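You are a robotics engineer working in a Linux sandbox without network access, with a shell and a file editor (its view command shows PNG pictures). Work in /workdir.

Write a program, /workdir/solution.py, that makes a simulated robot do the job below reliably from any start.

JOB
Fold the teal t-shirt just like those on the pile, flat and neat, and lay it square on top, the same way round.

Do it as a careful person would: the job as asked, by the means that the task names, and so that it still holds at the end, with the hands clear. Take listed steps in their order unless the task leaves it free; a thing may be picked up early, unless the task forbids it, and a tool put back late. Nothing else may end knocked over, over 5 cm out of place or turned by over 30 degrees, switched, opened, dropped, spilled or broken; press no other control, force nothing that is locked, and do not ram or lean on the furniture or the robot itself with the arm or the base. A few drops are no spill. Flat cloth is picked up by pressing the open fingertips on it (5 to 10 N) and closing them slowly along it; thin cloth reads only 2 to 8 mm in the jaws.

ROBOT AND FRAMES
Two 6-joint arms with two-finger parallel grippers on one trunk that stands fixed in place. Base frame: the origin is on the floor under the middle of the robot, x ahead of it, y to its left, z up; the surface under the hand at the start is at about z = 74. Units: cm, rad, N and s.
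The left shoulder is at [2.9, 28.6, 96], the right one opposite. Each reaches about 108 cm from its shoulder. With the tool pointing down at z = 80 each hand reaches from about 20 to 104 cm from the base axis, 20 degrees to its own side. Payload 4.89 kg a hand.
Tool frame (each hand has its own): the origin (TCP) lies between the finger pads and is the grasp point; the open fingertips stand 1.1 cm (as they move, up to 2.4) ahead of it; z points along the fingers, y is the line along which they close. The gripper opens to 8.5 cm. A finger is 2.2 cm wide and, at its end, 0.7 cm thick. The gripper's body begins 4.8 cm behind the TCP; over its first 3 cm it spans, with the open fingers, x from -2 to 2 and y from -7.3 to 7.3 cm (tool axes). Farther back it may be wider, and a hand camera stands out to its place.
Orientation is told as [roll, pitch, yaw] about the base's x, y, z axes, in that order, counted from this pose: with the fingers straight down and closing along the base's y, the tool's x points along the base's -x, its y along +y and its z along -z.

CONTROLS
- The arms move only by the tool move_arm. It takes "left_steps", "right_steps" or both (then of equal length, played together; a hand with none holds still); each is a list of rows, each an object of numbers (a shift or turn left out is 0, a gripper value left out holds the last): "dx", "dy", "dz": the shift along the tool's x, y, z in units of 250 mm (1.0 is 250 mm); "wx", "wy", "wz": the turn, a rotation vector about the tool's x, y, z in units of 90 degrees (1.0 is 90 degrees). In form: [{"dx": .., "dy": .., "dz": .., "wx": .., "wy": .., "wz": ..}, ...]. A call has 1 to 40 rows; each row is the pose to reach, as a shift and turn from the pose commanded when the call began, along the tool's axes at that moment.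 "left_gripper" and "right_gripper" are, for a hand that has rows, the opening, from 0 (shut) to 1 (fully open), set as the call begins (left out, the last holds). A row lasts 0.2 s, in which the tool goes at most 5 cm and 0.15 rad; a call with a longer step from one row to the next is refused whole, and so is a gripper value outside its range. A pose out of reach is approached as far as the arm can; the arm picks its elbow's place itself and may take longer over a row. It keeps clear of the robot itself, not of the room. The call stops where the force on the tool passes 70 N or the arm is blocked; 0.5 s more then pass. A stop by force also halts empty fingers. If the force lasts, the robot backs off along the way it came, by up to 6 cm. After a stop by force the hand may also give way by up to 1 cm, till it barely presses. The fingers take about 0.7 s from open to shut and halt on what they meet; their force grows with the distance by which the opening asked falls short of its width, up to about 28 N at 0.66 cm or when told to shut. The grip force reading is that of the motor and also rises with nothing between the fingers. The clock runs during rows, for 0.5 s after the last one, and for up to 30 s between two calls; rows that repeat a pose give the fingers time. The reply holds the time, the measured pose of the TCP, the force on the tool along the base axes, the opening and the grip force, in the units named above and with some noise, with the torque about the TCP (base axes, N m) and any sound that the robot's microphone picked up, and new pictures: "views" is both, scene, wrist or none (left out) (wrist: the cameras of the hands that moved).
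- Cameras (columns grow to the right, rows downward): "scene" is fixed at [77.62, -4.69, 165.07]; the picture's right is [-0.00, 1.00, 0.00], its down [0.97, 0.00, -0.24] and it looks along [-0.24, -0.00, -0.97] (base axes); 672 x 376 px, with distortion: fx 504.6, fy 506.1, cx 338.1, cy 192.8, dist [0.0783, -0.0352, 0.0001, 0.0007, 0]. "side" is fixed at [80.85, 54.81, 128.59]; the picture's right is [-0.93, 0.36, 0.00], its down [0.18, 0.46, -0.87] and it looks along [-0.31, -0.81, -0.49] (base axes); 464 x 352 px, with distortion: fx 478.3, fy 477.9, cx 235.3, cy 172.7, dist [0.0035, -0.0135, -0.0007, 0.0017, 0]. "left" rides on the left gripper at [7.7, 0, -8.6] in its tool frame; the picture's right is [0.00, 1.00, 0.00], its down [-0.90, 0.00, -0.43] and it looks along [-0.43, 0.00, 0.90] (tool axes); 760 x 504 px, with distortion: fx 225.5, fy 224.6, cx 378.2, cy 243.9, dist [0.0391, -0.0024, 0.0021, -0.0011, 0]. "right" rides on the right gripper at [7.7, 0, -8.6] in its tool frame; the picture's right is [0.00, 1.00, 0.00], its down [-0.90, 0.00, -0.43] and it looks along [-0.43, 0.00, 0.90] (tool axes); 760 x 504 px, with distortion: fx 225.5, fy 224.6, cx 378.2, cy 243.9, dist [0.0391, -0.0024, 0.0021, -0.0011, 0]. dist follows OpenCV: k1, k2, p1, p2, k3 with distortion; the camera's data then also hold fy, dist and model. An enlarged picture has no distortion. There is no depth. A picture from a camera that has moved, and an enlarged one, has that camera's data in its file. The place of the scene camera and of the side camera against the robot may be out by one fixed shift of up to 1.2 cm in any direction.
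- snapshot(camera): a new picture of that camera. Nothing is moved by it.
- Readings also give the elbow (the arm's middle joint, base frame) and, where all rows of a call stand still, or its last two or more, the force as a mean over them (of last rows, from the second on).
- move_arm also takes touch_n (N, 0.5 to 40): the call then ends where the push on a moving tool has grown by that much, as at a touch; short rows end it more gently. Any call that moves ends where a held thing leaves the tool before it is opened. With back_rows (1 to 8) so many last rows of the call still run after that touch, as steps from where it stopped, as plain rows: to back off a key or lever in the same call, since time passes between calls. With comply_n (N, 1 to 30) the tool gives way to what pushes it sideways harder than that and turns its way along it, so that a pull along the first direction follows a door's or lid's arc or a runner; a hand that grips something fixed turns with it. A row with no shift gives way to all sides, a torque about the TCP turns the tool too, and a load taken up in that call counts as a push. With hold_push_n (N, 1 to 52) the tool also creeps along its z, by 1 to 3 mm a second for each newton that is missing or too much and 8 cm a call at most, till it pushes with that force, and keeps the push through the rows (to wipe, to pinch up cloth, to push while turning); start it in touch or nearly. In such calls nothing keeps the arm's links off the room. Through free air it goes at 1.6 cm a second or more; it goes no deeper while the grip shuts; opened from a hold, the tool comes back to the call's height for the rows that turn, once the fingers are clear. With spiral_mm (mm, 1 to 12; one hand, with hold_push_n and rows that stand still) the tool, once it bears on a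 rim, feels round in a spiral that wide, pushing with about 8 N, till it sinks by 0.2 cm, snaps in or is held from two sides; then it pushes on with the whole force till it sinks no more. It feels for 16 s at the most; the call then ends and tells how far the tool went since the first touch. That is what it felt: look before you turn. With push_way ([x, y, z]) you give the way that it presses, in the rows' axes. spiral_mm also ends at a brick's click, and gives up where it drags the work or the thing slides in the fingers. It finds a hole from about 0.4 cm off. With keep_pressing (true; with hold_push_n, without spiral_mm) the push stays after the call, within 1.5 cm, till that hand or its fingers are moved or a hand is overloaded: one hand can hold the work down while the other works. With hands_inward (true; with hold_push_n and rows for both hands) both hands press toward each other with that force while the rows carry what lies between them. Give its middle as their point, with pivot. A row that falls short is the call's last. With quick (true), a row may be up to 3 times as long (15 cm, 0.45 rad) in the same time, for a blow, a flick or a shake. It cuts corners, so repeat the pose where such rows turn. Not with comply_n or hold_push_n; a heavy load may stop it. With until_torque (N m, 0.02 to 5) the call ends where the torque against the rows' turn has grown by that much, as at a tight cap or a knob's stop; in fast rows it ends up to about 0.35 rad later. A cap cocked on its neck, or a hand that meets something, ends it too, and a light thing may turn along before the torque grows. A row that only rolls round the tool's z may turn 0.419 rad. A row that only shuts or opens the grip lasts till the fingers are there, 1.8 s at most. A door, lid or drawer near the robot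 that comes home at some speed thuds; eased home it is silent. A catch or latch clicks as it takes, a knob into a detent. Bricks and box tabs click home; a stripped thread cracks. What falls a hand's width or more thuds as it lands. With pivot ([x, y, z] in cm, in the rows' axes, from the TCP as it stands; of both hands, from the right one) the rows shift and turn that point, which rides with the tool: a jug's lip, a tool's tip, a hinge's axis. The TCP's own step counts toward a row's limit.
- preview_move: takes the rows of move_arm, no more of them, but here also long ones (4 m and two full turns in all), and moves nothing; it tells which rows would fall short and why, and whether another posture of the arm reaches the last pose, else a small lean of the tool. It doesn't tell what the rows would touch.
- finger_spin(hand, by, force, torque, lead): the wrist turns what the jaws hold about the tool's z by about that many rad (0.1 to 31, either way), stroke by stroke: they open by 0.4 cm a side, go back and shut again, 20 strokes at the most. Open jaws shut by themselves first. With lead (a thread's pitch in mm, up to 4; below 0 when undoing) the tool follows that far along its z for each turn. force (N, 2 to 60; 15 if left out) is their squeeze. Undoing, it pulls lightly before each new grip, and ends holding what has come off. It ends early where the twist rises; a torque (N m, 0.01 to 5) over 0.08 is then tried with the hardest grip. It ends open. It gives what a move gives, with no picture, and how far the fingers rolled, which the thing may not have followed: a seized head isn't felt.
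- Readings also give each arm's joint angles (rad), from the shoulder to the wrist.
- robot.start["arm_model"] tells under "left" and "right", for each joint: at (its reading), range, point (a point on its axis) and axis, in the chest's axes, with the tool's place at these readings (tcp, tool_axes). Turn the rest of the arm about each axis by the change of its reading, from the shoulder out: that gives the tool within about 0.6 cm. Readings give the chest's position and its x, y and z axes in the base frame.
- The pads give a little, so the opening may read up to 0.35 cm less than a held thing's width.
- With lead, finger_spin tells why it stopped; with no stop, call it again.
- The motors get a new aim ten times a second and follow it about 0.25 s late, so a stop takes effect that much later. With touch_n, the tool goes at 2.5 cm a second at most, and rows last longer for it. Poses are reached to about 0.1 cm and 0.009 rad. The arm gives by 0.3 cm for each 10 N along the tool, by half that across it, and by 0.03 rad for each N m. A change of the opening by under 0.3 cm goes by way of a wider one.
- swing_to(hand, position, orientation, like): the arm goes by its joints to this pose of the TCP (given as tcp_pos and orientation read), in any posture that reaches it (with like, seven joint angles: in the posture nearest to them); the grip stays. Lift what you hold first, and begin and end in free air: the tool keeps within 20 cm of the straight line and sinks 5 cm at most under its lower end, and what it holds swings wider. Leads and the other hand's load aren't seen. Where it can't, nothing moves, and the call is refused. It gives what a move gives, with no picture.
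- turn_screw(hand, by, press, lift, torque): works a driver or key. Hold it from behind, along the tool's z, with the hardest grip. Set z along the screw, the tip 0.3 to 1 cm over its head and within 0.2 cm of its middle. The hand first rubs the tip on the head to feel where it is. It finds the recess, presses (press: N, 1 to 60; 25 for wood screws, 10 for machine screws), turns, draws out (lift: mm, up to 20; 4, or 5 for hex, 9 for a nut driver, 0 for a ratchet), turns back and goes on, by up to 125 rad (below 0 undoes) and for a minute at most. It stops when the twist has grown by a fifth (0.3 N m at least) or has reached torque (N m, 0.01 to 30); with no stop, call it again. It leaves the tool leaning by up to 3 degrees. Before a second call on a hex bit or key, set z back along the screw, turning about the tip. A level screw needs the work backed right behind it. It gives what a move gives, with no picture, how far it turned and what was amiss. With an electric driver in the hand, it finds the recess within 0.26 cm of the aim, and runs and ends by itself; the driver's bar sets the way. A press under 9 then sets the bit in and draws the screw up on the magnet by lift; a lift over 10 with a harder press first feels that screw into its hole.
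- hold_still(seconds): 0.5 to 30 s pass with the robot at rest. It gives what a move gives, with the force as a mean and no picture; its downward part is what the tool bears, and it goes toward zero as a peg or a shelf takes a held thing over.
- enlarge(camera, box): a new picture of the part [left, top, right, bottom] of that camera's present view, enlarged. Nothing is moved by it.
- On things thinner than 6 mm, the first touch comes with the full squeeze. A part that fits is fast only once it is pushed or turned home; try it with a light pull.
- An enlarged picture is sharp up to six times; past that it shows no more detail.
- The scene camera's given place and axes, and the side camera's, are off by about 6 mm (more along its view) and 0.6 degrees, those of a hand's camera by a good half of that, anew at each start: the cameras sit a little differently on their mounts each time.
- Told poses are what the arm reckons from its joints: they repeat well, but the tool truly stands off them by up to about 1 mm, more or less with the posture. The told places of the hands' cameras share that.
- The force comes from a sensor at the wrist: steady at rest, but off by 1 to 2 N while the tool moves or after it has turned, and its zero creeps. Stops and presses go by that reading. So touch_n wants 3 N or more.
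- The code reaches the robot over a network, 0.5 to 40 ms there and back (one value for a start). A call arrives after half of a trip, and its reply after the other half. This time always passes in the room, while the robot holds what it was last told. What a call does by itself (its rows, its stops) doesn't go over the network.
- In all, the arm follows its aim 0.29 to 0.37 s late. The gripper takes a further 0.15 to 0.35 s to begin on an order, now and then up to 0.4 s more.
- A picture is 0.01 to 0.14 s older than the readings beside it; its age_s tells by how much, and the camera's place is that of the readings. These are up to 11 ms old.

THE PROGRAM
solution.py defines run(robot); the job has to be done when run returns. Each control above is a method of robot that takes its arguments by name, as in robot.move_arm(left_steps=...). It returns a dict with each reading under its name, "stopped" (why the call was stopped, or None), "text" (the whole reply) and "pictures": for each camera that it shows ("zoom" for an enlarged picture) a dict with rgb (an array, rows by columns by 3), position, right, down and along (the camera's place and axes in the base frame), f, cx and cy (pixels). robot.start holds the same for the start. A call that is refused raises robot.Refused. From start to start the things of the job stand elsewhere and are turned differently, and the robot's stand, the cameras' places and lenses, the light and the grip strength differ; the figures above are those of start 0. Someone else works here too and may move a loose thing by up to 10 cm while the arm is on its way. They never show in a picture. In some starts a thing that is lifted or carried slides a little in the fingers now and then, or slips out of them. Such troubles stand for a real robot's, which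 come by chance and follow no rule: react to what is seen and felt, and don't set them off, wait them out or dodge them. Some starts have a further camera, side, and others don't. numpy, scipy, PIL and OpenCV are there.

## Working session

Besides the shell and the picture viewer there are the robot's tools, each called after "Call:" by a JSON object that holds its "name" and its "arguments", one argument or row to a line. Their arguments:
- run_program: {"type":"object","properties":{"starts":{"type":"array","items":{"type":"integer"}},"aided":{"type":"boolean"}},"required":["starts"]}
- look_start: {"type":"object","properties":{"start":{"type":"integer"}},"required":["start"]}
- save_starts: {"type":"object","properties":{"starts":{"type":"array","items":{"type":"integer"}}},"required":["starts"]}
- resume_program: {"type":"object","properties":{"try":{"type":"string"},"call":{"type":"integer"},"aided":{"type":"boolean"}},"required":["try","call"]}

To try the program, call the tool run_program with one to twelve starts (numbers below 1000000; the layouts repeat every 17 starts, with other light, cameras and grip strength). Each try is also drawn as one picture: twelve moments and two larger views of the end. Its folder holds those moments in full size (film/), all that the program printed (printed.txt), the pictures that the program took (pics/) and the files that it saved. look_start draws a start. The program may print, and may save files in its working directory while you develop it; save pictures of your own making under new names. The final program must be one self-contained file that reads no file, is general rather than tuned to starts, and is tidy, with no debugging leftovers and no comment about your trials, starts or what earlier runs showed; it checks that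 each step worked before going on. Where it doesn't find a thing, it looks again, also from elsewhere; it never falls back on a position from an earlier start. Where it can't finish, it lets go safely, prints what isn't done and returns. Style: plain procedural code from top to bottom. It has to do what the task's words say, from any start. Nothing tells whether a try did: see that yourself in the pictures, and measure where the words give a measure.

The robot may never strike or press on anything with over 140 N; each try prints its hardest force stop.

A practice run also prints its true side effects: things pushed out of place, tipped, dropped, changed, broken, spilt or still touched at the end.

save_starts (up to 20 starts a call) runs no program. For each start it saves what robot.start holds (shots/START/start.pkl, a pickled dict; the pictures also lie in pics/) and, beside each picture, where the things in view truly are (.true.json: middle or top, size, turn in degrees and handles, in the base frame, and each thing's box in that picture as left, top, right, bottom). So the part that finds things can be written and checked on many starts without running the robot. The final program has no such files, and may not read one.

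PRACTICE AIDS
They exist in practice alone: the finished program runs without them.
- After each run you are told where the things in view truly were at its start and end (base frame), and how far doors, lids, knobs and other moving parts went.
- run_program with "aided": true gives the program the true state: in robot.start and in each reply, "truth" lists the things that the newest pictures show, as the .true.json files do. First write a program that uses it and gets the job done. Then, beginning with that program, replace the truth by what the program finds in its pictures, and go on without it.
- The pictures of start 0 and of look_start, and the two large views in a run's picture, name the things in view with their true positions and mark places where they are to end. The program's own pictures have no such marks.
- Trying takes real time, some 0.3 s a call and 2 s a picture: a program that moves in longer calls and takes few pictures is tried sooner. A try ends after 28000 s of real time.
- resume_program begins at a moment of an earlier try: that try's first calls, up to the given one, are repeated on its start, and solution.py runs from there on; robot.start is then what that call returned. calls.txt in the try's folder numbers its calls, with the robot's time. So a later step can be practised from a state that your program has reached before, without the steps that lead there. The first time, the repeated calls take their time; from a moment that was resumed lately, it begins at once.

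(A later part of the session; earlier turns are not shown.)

```bash
cd /workdir; wc -l prog.py; cat prog.py
```

```text
711 prog.py
"""Spread the teal t-shirt face down, fold it like those on the pile and lay it on top.

Lengths are in cm. A frame on the table is (origin, across, up): "up" points from a
shirt's hem to its collar. Heights are those of the fingertips above the table.
"""
import cv2
import numpy as np
from scipy import ndimage
from scipy.optimize import least_squares
from scipy.spatial.transform import Rotation

TABLE = 74.0
FINGERTIP = 2.4
FULL_OPENING = 8.5
BODY_WIDTH = 31.6
QUARTER = np.pi / 2
DOWN = np.diag([-1.0, 1.0, -1.0])
SIDE = {'left': 1, 'right': -1}
OTHER = {'left': 'right', 'right': 'left'}
ARM_BASE = {'left': np.array([6.0, 42.0]), 'right': np.array([6.0, -42.0])}

PIXELS_PER_CM = 4
MAP_CORNER = np.array([15.0, -50.0])
MAP_SHAPE = (90 * PIXELS_PER_CM, 120 * PIXELS_PER_CM)
MAP_XY = MAP_CORNER + np.moveaxis(np.indices(MAP_SHAPE), 0, -1) / PIXELS_PER_CM

readings = {}
aim = {}
pile = {}
V = {}  #DEV


def log(*a):  #DEV
    with open('log.txt', 'a') as f:  #DEV
        print(*[np.round(x, 2).tolist() if isinstance(x, (np.ndarray, float)) else x for x in a], file=f)  #DEV


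# ---------------------------------------------------------------- geometry

def unit(vector):
    return vector / max(np.linalg.norm(vector), 1e-9)


def left_of(vector):
    return np.stack([-vector[..., 1], vector[..., 0]], -1)


def jaw_yaw(direction, near=0.0):
    """The yaw nearest to `near` at which the jaws close along `direction`."""
    yaw = np.arctan2(direction[1], direction[0]) - QUARTER
    return near + (yaw - near + QUARTER) % np.pi - QUARTER


def to_table(frame, across, up):
    return frame[0] + across * frame[1] + up * frame[2]


def to_frame(frame, points):
    return (points - frame[0]) @ frame[1], (points - frame[0]) @ frame[2]


def tool_axes(yaw=0.0, lean=(0, 0)):
    """Fingers down, turned by yaw, then leant by a vector (rad) toward where they point."""
    tilt = Rotation.from_rotvec([lean[1], -lean[0], 0])
    return (tilt * Rotation.from_euler('z', yaw)).as_matrix() @ DOWN


def tip_at(xy, height, yaw=0.0, lean=(0, 0)):
    axes = tool_axes(yaw, lean)
    return np.array([xy[0], xy[1], TABLE + height]) - FINGERTIP * axes[:, 2], axes


def tip_xy(hand):
    position, axes = aim[hand]
    return (position + FINGERTIP * axes[:, 2])[:2]


def hand_yaw(hand):
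    closing = aim[hand][1][:, 1]
    return np.arctan2(-closing[0], closing[1])


# ---------------------------------------------------------------- moving

def measured_pose(hand):
    turn = Rotation.from_euler('xyz', readings[hand + '_orientation']).as_matrix()
    return np.array(readings[hand + '_tcp_pos'], float), turn @ DOWN


def sample_ways(ways, step):
    """Cut the hands' way points into equally many poses, each short enough for a row."""
    poses = {hand: [aim[hand]] for hand in ways}
    for i in range(max(len(way) for way in ways.values())):
        legs = {}
        for hand, way in ways.items():
            position, axes = poses[hand][-1]
            goal, goal_axes = way[min(i, len(way) - 1)]
            legs[hand] = position, axes, goal - position, Rotation.from_matrix(axes.T @ goal_axes).as_rotvec()
        count = int(max(max(np.linalg.norm(leg[2]) / step, np.linalg.norm(leg[3]) / 0.14) for leg in legs.values())) + 1
        for hand, (position, axes, shift, turn) in legs.items():
            for part in np.arange(1, count + 1) / count:
                poses[hand].append((position + shift * part, axes @ Rotation.from_rotvec(turn * part).as_matrix()))
    return {hand: way[1:] for hand, way in poses.items()}


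def rows_for(hand, poses):
    origin, origin_axes = aim[hand]
    rows = []
    last_turn = np.zeros(3)
    for position, axes in poses:
        turn = Rotation.from_matrix(origin_axes.T @ axes).as_rotvec()
        if np.linalg.norm(turn - last_turn) > 3:
            turn *= 1 - 2 * np.pi / np.linalg.norm(turn)
        last_turn = turn
        values = np.r_[origin_axes.T @ (position - origin) / 25, turn / QUARTER]
        rows.append(dict(zip(('dx', 'dy', 'dz', 'wx', 'wy', 'wz'), values.tolist())))
    return rows


def move(robot, ways, opening=None, step=4.6, **options):
    """Take the hands through their way points together; True if nothing stopped them."""
    poses = sample_ways(ways, step)
    for first in range(0, len(next(iter(poses.values()))), 40):
        arguments = dict(options)
        for hand in ways:
            arguments[hand + '_steps'] = rows_for(hand, poses[hand][first:first + 40])
            if opening is not None:
                arguments[hand + '_gripper'] = opening / FULL_OPENING
        readings.update(robot.move_arm(**arguments))
        log('t=%.1f' % readings['clock'], (readings['stopped'] or '')[:70], *[l[:200] for l in readings['text'].split('\n') if 'reach' in l or 'short' in l or 'sound' in l], *[(h[0], readings[h + '_tcp_pos'], readings[h + '_contact_force'], readings[h + '_opening'], readings[h + '_finger_force']) for h in ways])  #DEV
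        for hand in ways:
            aim[hand] = poses[hand][first:first + 40][-1]
            if readings['stopped'] or np.linalg.norm(measured_pose(hand)[0] - aim[hand][0]) > 1.5:
                aim[hand] = measured_pose(hand)
        if readings['stopped']:
            return False
    return True


def holds(hand):
    return 0.07 < readings[hand + '_opening'] < 2.5 and readings[hand + '_finger_force'] > 1.5


def raised(hand, by):
    return aim[hand][0] + [0, 0, by], aim[hand][1]


def let_go(robot, hands, opening=3.5):
    move(robot, {hand: [aim[hand]] for hand in hands}, opening)


def go_above(robot, goals, **options):
    """Take empty hands to poses in free air, rising straight off the cloth first."""
    ways = {hand: [raised(hand, max(0.0, TABLE + 14 - aim[hand][0][2])), goal] for hand, goal in goals.items()}
    return move(robot, ways, 3.5, **options)


def pinch(robot, grips, opening=3.5, height=-0.2):
    """Press the open fingertips on the cloth and close them. grips: hand -> (place, yaw)."""
    def pressing(hand, level):
        place, yaw = grips[hand]
        outward = place - ARM_BASE[hand]
        sideways = np.array([np.cos(yaw), np.sin(yaw)])
        lean = np.clip((np.linalg.norm(outward) - 86) / 25, 0, 0.6)
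        return tip_at(place, level + 0.8 * lean, yaw, lean * np.sign(sideways @ outward) * sideways)

    log('PINCH', *[(h, np.round(g[0], 1).tolist(), round(float(g[1]), 2)) for h, g in grips.items()])  #DEV
    levels = dict.fromkeys(grips, height)
    ways = {hand: [pressing(hand, level) for level in (9, 2, height + 1, height + 0.4, height)] for hand in grips}
    if not move(robot, ways, opening):
        return False
    for _ in range(3):
        light = [hand for hand in grips if readings[hand + '_contact_force'][2] < 3]
        for hand in light:
            levels[hand] -= 0.2
        if light:
            move(robot, {hand: [pressing(hand, levels[hand])] for hand in light})
    move(robot, {hand: [aim[hand]] for hand in grips}, 0)
    if all(holds(hand) for hand in grips):
        return True
    let_go(robot, grips)
    return False


def carry(robot, ways, step=4.6):
    """Move hands that hold the cloth; True if they all arrive with it."""
    return move(robot, ways, 0, step) and all(holds(hand) for hand in ways)


# ---------------------------------------------------------------- seeing

def project(picture, points):
    offset = points - np.array(picture['position'])
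    depth = np.maximum(offset @ np.array(picture['along']), 1e-3)
    x = offset @ np.array(picture['right']) / depth
    y = offset @ np.array(picture['down']) / depth
    k1, k2, p1, p2, k3 = picture['dist']
    r2 = np.minimum(x * x + y * y, 5)
    radial = 1 + k1 * r2 + k2 * r2 ** 2 + k3 * r2 ** 3
    column = (x * radial + 2 * p1 * x * y + p2 * (r2 + 2 * x * x)) * picture['f'] + picture['cx']
    row = (y * radial + p1 * (r2 + 2 * y * y) + 2 * p2 * x * y) * picture['fy'] + picture['cy']
    return np.clip(column, -9, 9999).astype(np.float32), np.clip(row, -9, 9999).astype(np.float32)


def teal_map(pictures, height):
    """Where the hand cameras see teal, on a level map at this height above the table."""
    total = np.zeros(MAP_SHAPE)
    count = np.zeros(MAP_SHAPE)
    for picture in pictures:
        column, row = project(picture, np.dstack([MAP_XY, np.full(MAP_SHAPE, TABLE + height)]))
        rgb = cv2.remap(np.ascontiguousarray(picture['rgb']), column, row, cv2.INTER_LINEAR).astype(float)
        rows, columns = picture['rgb'].shape[:2]
        above_fingers = row < picture['cy'] + 34 + 0.6 * np.maximum(0, abs(column - picture['cx']) - 95)
        seen = (column > 1) & (column < columns - 2) & (row > 1) & (row < rows - 2) & above_fingers
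        total += seen * (rgb[..., 1] - rgb[..., 0]) / (rgb[..., 1] + rgb[..., 0] + 12)
        count += seen
    return ndimage.binary_opening(total / np.maximum(count, 1) > 0.13, np.ones((3, 3))).astype(np.uint8)


def patches(teal):
    """The shirt-sized teal patches, largest first, each with its outline running anticlockwise."""
    found = []
    for contour in cv2.findContours(teal, cv2.RETR_EXTERNAL, cv2.CHAIN_APPROX_NONE)[0]:
        area = cv2.contourArea(contour) / PIXELS_PER_CM ** 2
        if area < 120:
            continue
        inside = cv2.drawContours(np.zeros_like(teal), [contour], -1, 1, -1)
        hull = cv2.drawContours(np.zeros_like(teal), [cv2.convexHull(contour)], -1, 1, -1)
        outline = ndimage.gaussian_filter1d(MAP_CORNER + contour[:, 0, ::-1] / PIXELS_PER_CM, 1, axis=0, mode='wrap')
        if cv2.contourArea(outline.astype(np.float32), True) < 0:
            outline = outline[::-1]
        way = np.r_[0, np.cumsum(np.linalg.norm(np.diff(outline, axis=0), axis=1))]
        outline = np.stack([np.interp(np.arange(0, way[-1], 0.5), way, column) for column in outline.T], 1)
        depth = ndimage.distance_transform_edt(inside) - ndimage.distance_transform_edt(1 - inside) + 0.5 - inside
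        found.append({'area': area, 'outline': outline, 'depth': depth / PIXELS_PER_CM,
                      'middle': MAP_XY[hull > 0].mean(0), 'holes': MAP_XY[inside > teal],
                      'print': MAP_XY[ndimage.binary_opening(hull > teal, iterations=5)]})
    return sorted(found, key=lambda patch: -patch['area'])


def depth_at(patch, points):
    """How far inside the patch's outline the points lie."""
    return ndimage.map_coordinates(patch['depth'], np.moveaxis((points - MAP_CORNER) * PIXELS_PER_CM, -1, 0),
                                   order=1, mode='nearest')


def area_of(points):
    return len(points) / PIXELS_PER_CM ** 2


def as_folded(patch):
    """Centre, collar direction and size of a patch that looks like a folded shirt, print up."""
    corners = cv2.boxPoints(cv2.minAreaRect(patch['outline'].astype(np.float32))).astype(float)
    across, up = sorted((corners[1] - corners[0], corners[2] - corners[1]), key=np.linalg.norm)
    width, length = np.linalg.norm(across), np.linalg.norm(up)
    hull_area = cv2.contourArea(cv2.convexHull(patch['outline'].astype(np.float32)))
    if not (14 < width < 26 and 19 < length < 31 and hull_area > 0.88 * width * length and area_of(patch['print']) > 45):
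        return None
    centre = corners.mean(0)
    flowers = patch['print'].mean(0)
    up = unit(up * np.sign(up @ (centre - flowers)))
    return {'frame': (centre, left_of(up), up), 'width': width, 'length': length, 'flowers': flowers}


def find_pile(pictures, height):
    folded = [as_folded(patch) for patch in patches(teal_map(pictures, height))]
    return next((found for found in folded if found), None)


def find_shirt(pictures, height=0.3):
    """The largest teal patch that is not the pile."""
    seen = find_pile(pictures, pile['height'])
    if seen and np.linalg.norm(seen['flowers'] - pile['flowers']) > 3:
        pile['frame'] = pile['frame'][0] + seen['flowers'] - pile['flowers'], *pile['frame'][1:]
        pile['flowers'] = seen['flowers']
        log('PILE MOVED', pile['frame'][0])  #DEV
    teal = teal_map(pictures, height)
    across, up = to_frame(pile['frame'], MAP_XY)
    teal[(abs(across) < pile['width'] / 2 + 1.5) & (abs(up) < pile['length'] / 2 + 1.5)] = 0
    return next(iter(patches(teal)), None)


def take_pictures(robot, goals):
    readings['pictures'] = {}
    go_above(robot, goals, views='wrist')
    log('LOOK', readings['clock'], [[t.get(k) for k in ('centre', 'own_corners', 'neck', 'top_z', 'corners')] for t in readings.get('truth') or [] if t['name'] == 'teal t-shirt'], [(t['centre'], t['yaw']) for t in readings.get('truth') or [] if 'folded' in t['name']])  #DEV
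    return [readings['pictures'][hand] for hand in goals if hand in readings['pictures']]


def overview(robot, hands=SIDE, lean=0.0):
    return take_pictures(robot, {hand: tip_at((52, 15 * SIDE[hand]), 40, 0, (lean, 0)) for hand in hands})


def find_hem(patch):
    """The frame at the middle of a straight edge with two sides, a body's width apart, square to it."""
    starts = patch['outline'][:, None]
    ends = np.roll(starts, -40, 0)
    along = (ends - starts) / np.maximum(np.linalg.norm(ends - starts, axis=-1, keepdims=True), 1e-3)
    frames = (starts + ends) / 2, along, left_of(along)
    edge = depth_at(patch, to_table(frames, np.linspace(-11, 11, 9)[:, None], 0))
    left, right = (depth_at(patch, to_table(frames, side * BODY_WIDTH / 2, np.linspace(4, 12, 5)[:, None]))
                   for side in (1, -1))
    facing_the_robot = 1 - along[:, 0, 1]
    misfit = 2 * abs(edge).mean(1) + (abs(left + right) / 2 + abs(left - right) / 4).mean(1) + 0.3 * facing_the_robot
    middle, across, up = (part[np.argmin(misfit), 0] for part in frames)
    log('hem', float(misfit.min()), middle, up, patch['area'])  #DEV
    return (middle, across * np.sign(across[1]), up) if misfit.min() < 1.7 and patch['area'] > 800 else None


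def side_reach(patch, frame, levels):
    """How far the outline reaches to the frame's two sides at these levels."""
    across, up = to_frame(frame, patch['outline'])
    bands = [np.r_[0, across[abs(up - level) < 1]] for level in levels]
    return np.array([band.max() for band in bands]), np.array([-band.min() for band in bands])


def as_flat(patch, hem):
    """The frame, at the middle of the hem, of a shirt that lies spread out with its collar nearest."""
    across, up = to_frame(hem, patch['outline'])
    length = up.max()
    collar = across[up > length - 1.5]
    axis = unit(to_table(hem, (collar.max() + collar.min()) / 2, length) - hem[0])
    frame = hem[0], -left_of(axis), axis
    left, right = side_reach(patch, frame, (5, 9, 13, 17))
    shoulders = side_reach(patch, frame, [length - 6.5])
    log('flat', length, float(np.ptp(collar)), float(axis @ hem[2]), left, right, np.array(shoulders)[:, 0], patch['area'], area_of(patch['holes']))  #DEV
    square = axis @ hem[2] > 0.99 and axis[0] < -0.9 and abs(left - right).max() < 3.5
    whole = 39.5 < length < 45 and 8 < np.ptp(collar) < 20 and (left + right).min() > 29 and np.min(shoulders) > 9.5
< truncated lines 331-386 >
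...pile['frame'][2][::-1])) - 90), pile['width'], pile['length'], pile['height'], np.array(to_frame(pile['frame'], pile['flowers'])))  #DEV
    return found is not None


def lane():
    """The y along which a spread shirt stays clear of the pile."""
    corners = [to_table(pile['frame'], a * pile['width'] / 2, b * pile['length'] / 2) for a in (1, -1) for b in (1, -1)]
    return float(np.clip(min(corner[1] for corner in corners) - 21, -6, 0))


# ---------------------------------------------------------------- spreading the shirt

def grip_an_end(robot, shirt):
    """The left hand takes the tip that sticks out farthest, seen from straight above if the shirt is a heap."""
    if shirt['area'] < 600:
        above = tip_at(shirt['middle'] + [7, -1], 28, 0, (0.2, -0.05))
        shirt = find_shirt(take_pictures(robot, {'left': above, 'right': parked('right')})[:1], 0.5)
        if shirt is None:
            return
    from_middle = np.linalg.norm(shirt['outline'] - shirt['middle'], axis=1)
    from_arm = np.linalg.norm(shirt['outline'] - ARM_BASE['left'], axis=1)
    tip = shirt['outline'][np.argmax(from_middle + 0.3 * from_arm - 99 * (from_arm > 102))]
    place, inward = tip_grip(shirt, tip, V.get('first_in', 2.3))
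    log('end', tip - shirt['middle'], inward)  #DEV
    yaw = jaw_yaw(left_of(inward), -0.4)
    if V.get('first_yaw') is not None: yaw = V['first_yaw']; place = place + [0, 0.8]  #DEV
    pinch(robot, {'left': (place, yaw)}, V.get('first_op', 5.2))


def parked(hand):
    return tip_at((45, 36 * SIDE[hand]), 28)


def drag_out(robot, hand):
    """Let the shirt hang from one hand, then draw it out across the table."""
    side = SIDE[hand]
    if np.linalg.norm(aim[OTHER[hand]][0] - parked(OTHER[hand])[0]) > 1:
        go_above(robot, {OTHER[hand]: parked(OTHER[hand])})
    yaw = np.clip(hand_yaw(hand) + V.get('turn', 1.74) * side, -1.8, 1.8)
    return carry(robot, {hand: [raised(hand, max(0.0, TABLE + 17 - aim[hand][0][2])),
                                tip_at((44, -14 * side), 48, yaw), tip_at((39, -20 * side), 44, yaw),
                                tip_at((39, -8 * side), 35, yaw), tip_at((39, 24 * side), 3.5, yaw)]})


def hold_level(half, yaws, x, height, lean=0.0):
    """Both hands side by side across the lane."""
    return {hand: tip_at((x, lane() + side * half), height, yaws[hand], (lean, 0)) for hand, side in SIDE.items()}


def carry_level(robot, half, yaws, way, step=4.6):
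    return carry(robot, {hand: [hold_level(half, yaws, *point)[hand] for point in way] for hand in SIDE}, step)


def lift_and_stretch(robot, toward, x, height):
    """Lift what both hands hold to hang across the lane and pull it taut.

    Returns half the distance between the hands and their yaws, or None if a hold is lost.
    """
    left, right = tip_xy('left'), tip_xy('right')
    middle = (left + right) / 2
    half = np.linalg.norm(left - right) / 2 - 1
    slant = np.arctan2(right[0] - left[0], left[1] - right[1])
    yaws = {hand: hand_yaw(hand) - slant for hand in SIDE}
    goal = np.array([x, lane()])
    way = [(middle + 8 * toward, 0.4 * height, slant), ((middle + 8 * toward + goal) / 2, 0.85 * height, 0.6 * slant),
           (goal, height, 0.2 * slant), (goal, height, 0.0)]
    ways = {hand: [tip_at(centre + side * half * np.array([-np.sin(turn), np.cos(turn)]), level, yaws[hand] + turn)
                   for centre, level, turn in way] for hand, side in SIDE.items()}
    if not carry(robot, ways):
        return None
    move(robot, {hand: [pose] for hand, pose in hold_level(min(half + 9, 28), yaws, x, height).items()}, touch_n=3)
    if not all(holds(hand) for hand in SIDE):
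        return None
    return (tip_xy('left')[1] - tip_xy('right')[1]) / 2 - 0.5, yaws


def lay_toward_robot(robot):
    """Stretch the shirt between the hands and lay it down, so that what hung lowest lies farthest."""
    hold = lift_and_stretch(robot, np.zeros(2), 58, 38)
    return hold is not None and carry_level(robot, *hold, [(66, 32), (54, 20), (35, 2)])


def take_tip(robot, hand, shirt, tip):
    place, inward = tip_grip(shirt, tip, V.get('tip_in', 1.5))
    slant = jaw_yaw(place - tip_xy(OTHER[hand]))
    return pinch(robot, {hand: (place, jaw_yaw(inward, slant - 0.3 * SIDE[hand]))}, V.get('tip_op', 4.0))


def open_out(robot, hand):
    """From one hand's hold, work toward holding both sleeves, which lays the hem bare.

    Hung by a sleeve, the shirt's lowest tip is the opposite corner; stretched between these
    two, the other sleeve hangs lowest. After a slip, a hand that still holds keeps its hold.
    """
    for attempt in range(2):
        if not drag_out(robot, hand):
            return
        free = OTHER[hand]
        shirt = find_shirt(take_pictures(robot, {free: tip_at((46, 14 * SIDE[free]), 32)}))
        if shirt is None:
            return
        tip = farthest(shirt, tip_xy(hand))
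        log('tail', float(np.linalg.norm(tip - tip_xy(hand))))  #DEV
        if not take_tip(robot, free, shirt, tip):
            return
        if attempt or np.linalg.norm(tip - tip_xy(hand)) > 41:
            break
        let_go(robot, [hand])
        hand = free
    if not lay_toward_robot(robot):
        return
    let_go(robot, [free])
    shirt = find_shirt(take_pictures(robot, {free: tip_at((52, 6 * SIDE[free]), 40)}))
    if shirt is not None and find_hem(shirt) is None:
        tip = shirt['outline'][np.argmax(shirt['outline'] @ [1, V.get('tip_bias', 0.35) * SIDE[free]])]
        if take_tip(robot, free, shirt, tip) and not lay_toward_robot(robot):
            return
    let_go(robot, SIDE)


def lay_by_hem(robot, shirt, hem):
    """Hang the shirt by the corners of its hem and lay it down flat, collar nearest."""
    inward = hem[2]
    slant = np.arctan2(-hem[1][0], hem[1][1])
    across, up = to_frame(hem, shirt['outline'])
    grips = {}
    for hand, side in SIDE.items():
        out = min((side * across)[abs(up) < 2].max() - 1.8, BODY_WIDTH / 2 - 1.5)
        edge = up[abs(side * across - out) < 0.6].min()
        grips[hand] = to_table(hem, side * out, edge + 1.0), slant - side * QUARTER
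    if not pinch(robot, grips):
        return
    if V.get('back'):
        hold = lift_and_stretch(robot, inward, 58, 44)
        if hold is None or not carry_level(robot, *hold, [(60, 41), (50, 31), (37, 17), (37, 17), (52, 36), (48, 44), (36, 44)], 4):
            return
    else:
        hold = lift_and_stretch(robot, inward, 40, 44)
    if hold and carry_level(robot, *hold, [(29, 41), (39, 31), (66, 4, -0.5), (70, 0.8, -0.5)], 4):
        let_go(robot, SIDE)


def spread(robot):
    """Work until the shirt lies flat and face down; returns its patch and frame, or None."""
    hem_tries = 0
    for _ in range(V.get('rounds', 14)):
        if readings['clock'] > V.get('limit', 1e9): return None  #DEV
        holding = [hand for hand in SIDE if holds(hand)]
        if holding:
            let_go(robot, holding[1:]) if holding[1:] else None
            open_out(robot, holding[0])
            hem_tries = 0
            continue
        shirt = find_shirt(overview(robot))
        if shirt is None or shirt['outline'][:, 0].max() > 76:
            shirt = find_shirt(overview(robot, lean=0.3))
        if shirt is None:
            continue
        hem = find_hem(shirt)
        frame = hem and as_flat(shirt, hem)
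        if frame and area_of(shirt['holes']) < 15:
            return shirt, frame
        if frame:
            # Face up: start again from the sleeve on the other side.
            pinch(robot, {'left': (to_table(frame, *sleeve_grip(shirt, frame, -1)), jaw_yaw(frame[1]))}, 4)
        elif hem and hem_tries < 2:
            hem_tries += 1
            lay_by_hem(robot, shirt, hem)
        else:
            grip_an_end(robot, shirt)
    return None


# ---------------------------------------------------------------- folding

def sleeve_grip(shirt, frame, side):
    """A place near the sleeve's outer end, in the shirt's frame."""
    across, up = to_frame(frame, shirt['outline'])
    i = np.argmax(np.where((up > 26) & (up < 35), side * across + 0.25 * up, -np.inf))
    return to_frame(frame, tip_grip(shirt, shirt['outline'][i], 2.0)[0])


def fold_over(robot, folds, rise, lean, end_height, grip_height=-0.2):
    """Pinch the cloth and turn it over in an arc. folds: hand -> (start, end, yaw)."""
    if not pinch(robot, {hand: (start, yaw) for hand, (start, end, yaw) in folds.items()}, 4, grip_height):
        return False
    ways = {}
    for hand, (start, end, yaw) in folds.items():
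        ways[hand] = []
        for part in np.arange(1, 9) / 8:
            progress = (1 - np.cos(np.pi * part)) / 4 + part / 2
            height = rise * np.linalg.norm(end - start) / 2 * np.sin(np.pi * part) + end_height * part
            ways[hand].append(tip_at(start + (end - start) * progress, height, yaw, unit(start - end) * lean * part))
    arrived = carry(robot, ways, 3)
    let_go(robot, folds, 3)
    return arrived


def fold_side(robot, shirt, frame, hand):
    """Fold one side and its sleeve onto the back; returns the new patch and frame, or None."""
    side = SIDE[hand]
    crease = side * V.get('crease', pile['width'] / 2 - 0.1)
    hem_corner = side * (side_reach(shirt, frame, [2.5])[side < 0][0] - 1.3), 2.5
    folds = {who: (to_table(frame, across, up), to_table(frame, 2 * crease - across, up), jaw_yaw(frame[1]))
             for who, (across, up) in ((hand, sleeve_grip(shirt, frame, side)), (OTHER[hand], hem_corner))}
    staying = shirt['outline'][side * to_frame(frame, shirt['outline'])[0] < 6]
    fold_over(robot, folds, 0.85, V.get('side_lean', 0.5), 1.2)
    shirt = find_shirt(overview(robot), 0.6)
    if shirt is None:
        return None
    frame = follow(frame, staying, shirt)
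    reach = side_reach(shirt, frame, np.arange(2, 38, 2))[side < 0]
    log('side', reach)  #DEV
    return (shirt, frame) if abs(reach - abs(crease)).max() < V.get('tol', 2.0) else None


def fold_hem_up(robot, shirt, frame):
    """Fold the strip in two, hem onto the shoulders; returns the packet's frame and length, or None."""
    up = to_frame(frame, shirt['outline'])[1]
    crease = up.max() - pile['length']
    left, right = side_reach(shirt, frame, [2.5])
    folds = {hand: (to_table(frame, across, 1.2), to_table(frame, across, 2 * crease - V.get('short', 2.6)),
                    jaw_yaw(frame[2], -SIDE[hand] * QUARTER))
             for hand, across in (('left', left[0] - 2.5), ('right', 2.5 - right[0]))}
    fold_over(robot, folds, 0.75, V.get('cross_lean', 0.4), 2.2, 0.0)
    packet = find_shirt(overview(robot), 1.2)
    if packet is None:
        return None
    across, up = to_frame(frame, packet['outline'])
    left, right = side_reach(packet, frame, np.linspace(up.min() + 3, up.max() - 6, 6))
    length = np.ptp(up)
    log('packet', length, left, right, float(np.ptp(across)))  #DEV
    if abs(length - pile['length']) > V.get('tol', 2.0) or abs(np.ptp(across) - pile['width']) > V.get('tol', 2.0) + 0.3:
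        return None
    middle = (left - right).mean() / 2
    return (to_table(frame, middle, np.median(np.sort(up[abs(across - middle) < 4])[:14])), frame[1], frame[2]), length


# ---------------------------------------------------------------- laying it on the pile

def scoop(robot, frame, level):
    """Slide one finger of the left hand under the packet's folded edge and close on it."""
    yaw = jaw_yaw(frame[2], -QUARTER)

    def lower_finger_at(depth, height, half_opening):
        position, axes = tip_at(to_table(frame, 0, depth), level + height, yaw, 0.75 * frame[2])
        return position + axes[:, 1] * np.sign(axes[2, 1]) * (half_opening + 0.7), axes

    depth = V.get('scoop_in', 2.5)
    move(robot, {'left': [lower_finger_at(-3, 9, 2.2)]}, 4.4)
    move(robot, {'left': [lower_finger_at(-2.5, 0.3, 2.2), lower_finger_at(-1, 0, 2.2), lower_finger_at(depth, 0, 2.2)]}, step=2)
    move(robot, {'left': [lower_finger_at(depth, 0, half) for half in (2.2, 2.2, 1.5, 0.8, 0.6, 0.6, 0.6)]}, 0)
    return holds('left')


def lay_on_pile(robot, frame, length):
    """Hang the packet by its folded edge and lay it on the pile, which turns its front up."""
    yaw = jaw_yaw(frame[2], -QUARTER)
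    if V.get('pinch_packet'):
        held = pinch(robot, {'left': (to_table(frame, 0, 1.3), yaw)}, V['pinch_packet'], 0.3)
        lean = 0.0
    else:
        held = scoop(robot, frame, 0.0)
        lean = 0.75
    top = pile['height']
    hanging = length - V.get('bite', 2.0)
    if not held or not carry(robot, {'left': [tip_at(to_table(frame, 0, 7), 11, yaw, lean * frame[2]),
                                              tip_at(to_table(frame, 0, 15), top + hanging + 4, yaw)]}, 3):
        return False
    forward = pile['frame'][2]
    yaw = jaw_yaw(forward, -QUARTER)

    def over_pile(up, height, lean):
        return tip_at(to_table(pile['frame'], 0, up), top + height, yaw, lean * forward)

    far, near = length / 2 + V.get('over', 0.0), length / 2 - hanging
    if not carry(robot, {'left': [over_pile(far, hanging + 3, 0.5)] * 3}, 3):
        return False
    if V.get('film'): robot.snapshot(camera='scene'); robot.snapshot(camera='right')  #DEV
    way = [over_pile(far - 1, hanging, 0.5), over_pile(far - 8, hanging - 6, 0.7), over_pile(near + 2, 4, 0.8),
           over_pile(near, 1.6, 0.8)]
    arrived = carry(robot, {'left': way}, 2.5)
    let_go(robot, ['left'], 3)
    move(robot, {'left': [over_pile(near - 4, 2.5, 0.8), over_pile(near - 4, 10, 0.3)]})
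    return arrived


def check_pile(robot):
    pictures = take_pictures(robot, {'left': tip_at(pile['frame'][0] + [3, 0], 34)})
    found = find_pile(pictures, pile['height'] + 2)
    robot.enlarge(camera='left', box=[250, 60, 510, 290])  #DEV
    if found is None:
        return False
    log('END', found['width'], found['length'], np.array(to_frame(pile['frame'], found['frame'][0])), np.array(to_frame(pile['frame'], found['flowers'])))  #DEV
    return True


def finish(robot, shirt, frame):
    for hand in SIDE:
        folded = fold_side(robot, shirt, frame, hand)
        if folded is None:
            return 'side'
        shirt, frame = folded
    packet = fold_hem_up(robot, shirt, frame)
    if packet is None:
        return 'cross'
    robot.enlarge(camera='left', box=[200, 0, 460, 200])  #DEV
    measure_pile(robot)
    go_above(robot, {'right': tip_at((45, -18), 30), 'left': tip_at(packet[0][0], 25, -1.0)})
    if not lay_on_pile(robot, *packet):
        return 'carry'
    return 'done' if check_pile(robot) else 'not neat'


def run(robot):
    readings.update(robot.start)
    for hand in SIDE:
        aim[hand] = measured_pose(hand)
    variant(robot)  #DEV
    if not survey(robot):
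        print('no pile')
        return
    flat = spread(robot)
    if flat is None:
        print('not flat')
        return
    robot.enlarge(camera='left', box=[120, 0, 560, 290])  #DEV
    print(finish(robot, *flat), readings['clock'])
```

View /workdir/tmp/a.png

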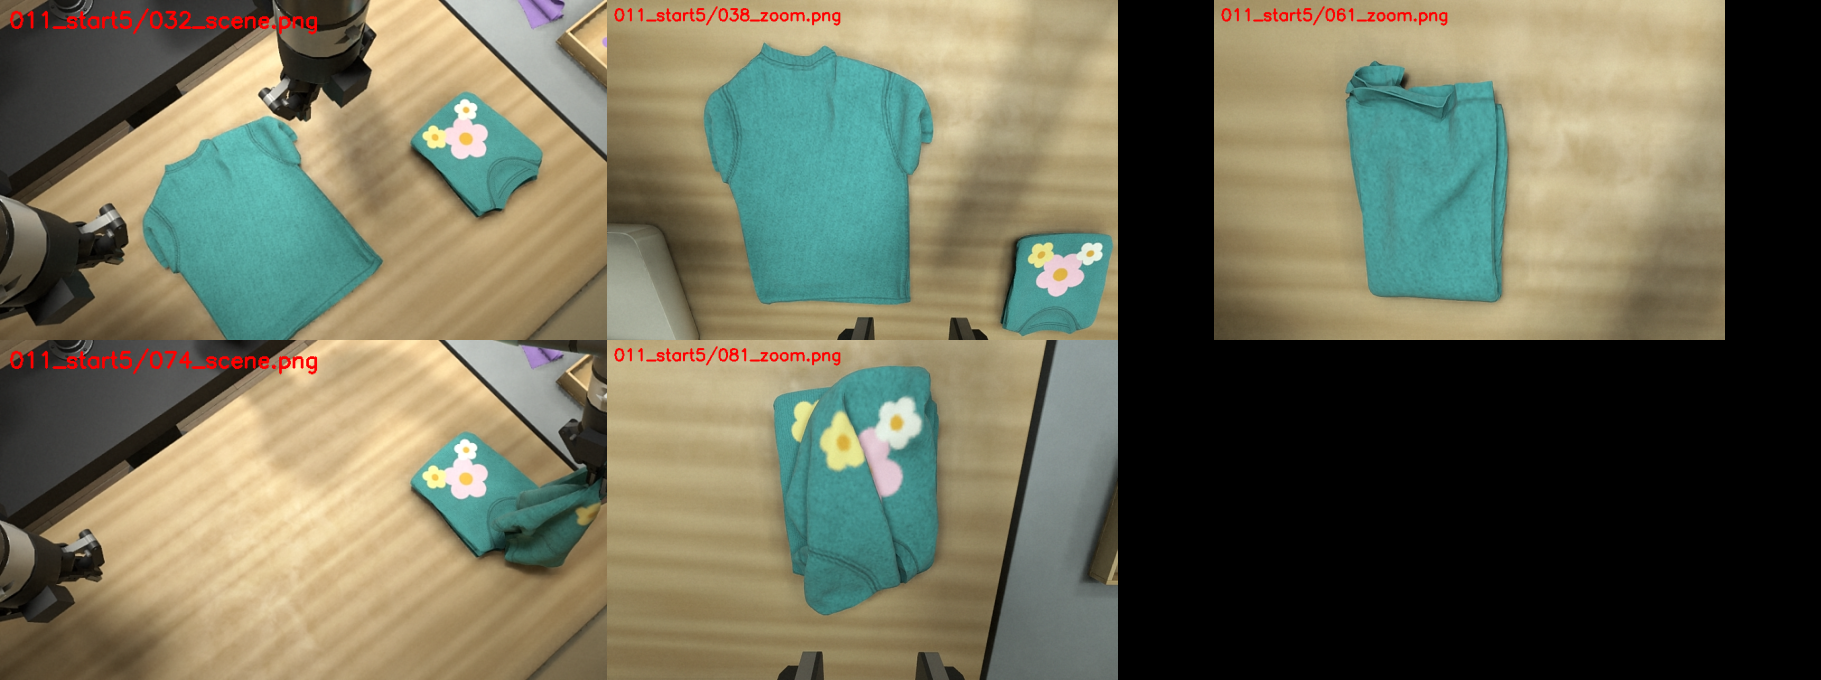

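```bash
cd /workdir; sed -n 328,390p prog.py; ls runs/011_start5 runs/011_start5/pics | head -80; cat fake2.py | head -40
```

```text
    whole = 39.5 < length < 45 and 8 < np.ptp(collar) < 20 and (left + right).min() > 29 and np.min(shoulders) > 9.5
    return frame if square and whole else None


def tip_grip(patch, tip, inset=1.5):
    """A place just inside this tip of the outline, and the direction from the tip into the cloth."""
    near = MAP_XY[(patch['depth'] > 0) & (np.linalg.norm(MAP_XY - tip, axis=-1) < 4)]
    inward = unit(near.mean(0) - tip)
    return tip + inset * inward, inward


def farthest(patch, point):
    return patch['outline'][np.argmax(np.linalg.norm(patch['outline'] - point, axis=1))]


def follow(frame, points, patch):
    """Shift and turn a frame so that these outline points, which ride on it, fit the new outline."""
    across, up = (values[:, None] for values in to_frame(frame, points))

    def moved(change):
        turn = Rotation.from_euler('z', change[2] / 20).as_matrix()[:2, :2]
        return frame[0] + change[:2], turn @ frame[1], turn @ frame[2]

    fit = least_squares(lambda change: depth_at(patch, to_table(moved(change - 10), across, up)),
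                        np.full(3, 10.0), loss='soft_l1', f_scale=0.3, diff_step=0.01)
    log('follow', fit.x - 10, float(abs(fit.fun).mean()))  #DEV
    return moved(fit.x - 10)


# ---------------------------------------------------------------- finding the pile

def survey(robot):
    """Find the pile, looking farther out if need be, and measure it from close above."""
    for lean in (0.3, 0.0, 0.5):
        pictures = overview(robot, lean=lean)
        for height in (4.0, 8.0):
            pile.update(find_pile(pictures, height) or {}, height=height)
            if 'frame' in pile and measure_pile(robot):
                return True
    return False


def measure_pile(robot):
    """Two pictures from above: the print's shift between them gives the pile's height."""
    centre = pile['frame'][0]
    pictures = [picture for offset in (7, -7)
                for picture in take_pictures(robot, {'left': tip_at(centre + [3, offset], 31)})]
    views = [find_pile([picture], pile['height']) for picture in pictures]
    if len(views) < 2 or not all(views):
        return False
    cameras = np.array([picture['position'] for picture in pictures])
    baseline = cameras[0, :2] - cameras[1, :2]
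    mismatch = (views[0]['flowers'] - views[1]['flowers']) @ unit(baseline) / np.linalg.norm(baseline)
    pile['height'] -= (cameras[0, 2] - TABLE - pile['height']) * mismatch / (1 - mismatch)
    found = find_pile(pictures, pile['height'])
    pile.update(found or {})
    log('PILE', pile['frame'][0], float(np.degrees(np.arctan2(*pile['frame'][2][::-1])) - 90), pile['width'], pile['length'], pile['height'], np.array(to_frame(pile['frame'], pile['flowers'])))  #DEV
    return found is not None


def lane():
    """The y along which a spread shirt stays clear of the pile."""
    corners = [to_table(pile['frame'], a * pile['width'] / 2, b * pile['length'] / 2) for a in (1, -1) for b in (1, -1)]
runs/011_start5:
calls.txt
film
film.png
log.txt
pics
printed.txt
solution.py

runs/011_start5/pics:
032_left.json
032_left.png
032_right.json
032_right.png
032_scene.json
032_scene.png
033_left.json
033_left.png
033_right.json
033_right.png
034_left.json
034_left.png
035_left.json
035_left.png
037_left.json
037_left.png
037_right.json
037_right.png
038_zoom.json
038_zoom.png
045_left.json
045_left.png
045_right.json
045_right.png
052_left.json
052_left.png
052_right.json
052_right.png
060_left.json
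060_left.png
060_right.json
060_right.png
061_zoom.json
061_zoom.png
062_left.json
062_left.png
064_left.json
064_left.png
074_scene.json
074_scene.png
075_right.json
075_right.png
079_left.json
079_left.png
081_zoom.json
081_zoom.png
"""Dry run with drawn pictures: scripted cloth outlines, reach model, no physics."""
import pickle, json, sys, os, numpy as np, cv2, kin
from scipy.spatial.transform import Rotation as Rot
PILES={0:(74.4,35.5,-89),1:(80,44.5,-68),2:(61.9,40,-78),3:(72.1,29.9,-121),4:(76.2,45.7,-98),5:(68.2,44.6,-87),6:(63.2,35.1,-81),7:(66.6,40.9,-114),8:(71.3,43.9,-70),9:(77.8,37.1,-110),10:(62.8,37.4,-61),11:(63.7,39.5,-67),12:(70.5,28.4,-73),13:(60.9,33.8,-105),14:(57.2,50.2,-90),15:(57.3,48.7,-100),16:(71.9,44.5,-67)}
half=[(0,1.1),(3,0.8),(5.2,0),(6.3,1.4),(10,3.2),(13.7,4.7),(17,6.2),(19.5,12),(18,20),(15.8,19),(15.8,42),(0,42)]
def flat(l=99,r=99,n=99,y0=0):
    P=np.array(half+[(-a,d) for a,d in half[::-1]]); return np.c_[29.5+np.minimum(P[:,1],n),y0+np.clip(P[:,0],-r,l)]
def stages(y0):
  return [[(84.7,-12.3),(84.7,-7.3),(80.5,-7),(82.5,-3),(82,3),(74,5),(68,4),(63.5,-2),(67,-5),(63,-9),(68,-10),(73,-16),(80.5,-12.5)],
  [(38,25),(41,25),(54,-20),(50,-17),(44,-21),(36,-20),(31,-5)],
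  [(33,22),(33,-21),(51,-8),(50,-11),(60,-10),(58,12),(48,19)],
  [(33,23),(33,-22),(39,-18),(56,-21),(62,9),(40,14)],
  flat(y0=y0),flat(9.4,y0=y0),flat(9.4,9.4,y0=y0),flat(9.4,9.4,22.9,y0=y0),[]]
class Refused(Exception): pass
class Fake:
    Refused=Refused
    def __init__(s,n,y0=0):
        s.start=pickle.load(open(f'/workdir/shots/{n}/start.pkl','rb')); s.st=dict(s.start); s.k=n
        s.q={h:np.array(s.start[h+'_joint angles'])[kin.J] for h in ('left','right')}; s.n=0; s.stage=0; s.polys=stages(y0)
    def picture(s,h):
        p=dict(s.start['pictures'][h]); p0=np.array(s.st[h+'_tcp_pos']); R=Rot.from_euler('xyz',s.st[h+'_orientation']).as_matrix()@kin.DOWN
        p.update(position=p0+R@[7.7,0,-8.6],right=R@[0,1,0],down=R@[-0.9028,0,-0.43],along=R@[-0.43,0,0.9028])
        import vis
        im=np.zeros((504,760,3),np.uint8); im[:]=(200,160,110)
        def draw(P,z,c):
            P=np.array(P,float); P=np.vstack([np.linspace(a,b,8) for a,b in zip(P,np.roll(P,-1,0))])
            uv=vis.project(dict(p,dist=np.array(p['dist'])),np.c_[P,P[:,0]*0+z]); uv=uv[np.isfinite(uv).all(1)]
            if len(uv): cv2.fillPoly(im,[(uv*16).astype(np.int32)],c,cv2.LINE_AA,4)
        x,y,a=PILES[s.k]; a=np.radians(a+90); u=np.array([np.cos(a),np.sin(a)]); e=np.array([-u[1],u[0]]); T=lambda a,d: np.array([x,y])+a*e+(11.45-d)*u
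        for z in (75,76,77,78.2): draw([T(*q) for q in [(0,1.1),(5.2,0),(9.4,3),(9.4,22.9),(-9.4,22.9),(-9.4,3),(-5.2,0)]],z,(50,150,145))
        for a,d,r in ((0,15.2,4.3),(4.6,19,2.2),(-4.6,19,2.4)): draw([T(a+r*np.cos(t),d+r*np.sin(t)) for t in np.arange(12)*np.pi/6],78.2,(240,210,220))
        P=s.polys[min(s.stage,len(s.polys)-1)]
        if len(P): draw(P,74.3 if s.stage<7 else 75.2,(50,150,145))
        p['rgb']=im; return p
    def move_arm(s,**a):
        n=0; s.n+=1; closed=False
        for h in ('left','right'):
            rows=a.get(h+'_steps')
            if not rows: continue
            assert len(rows)<=40
```

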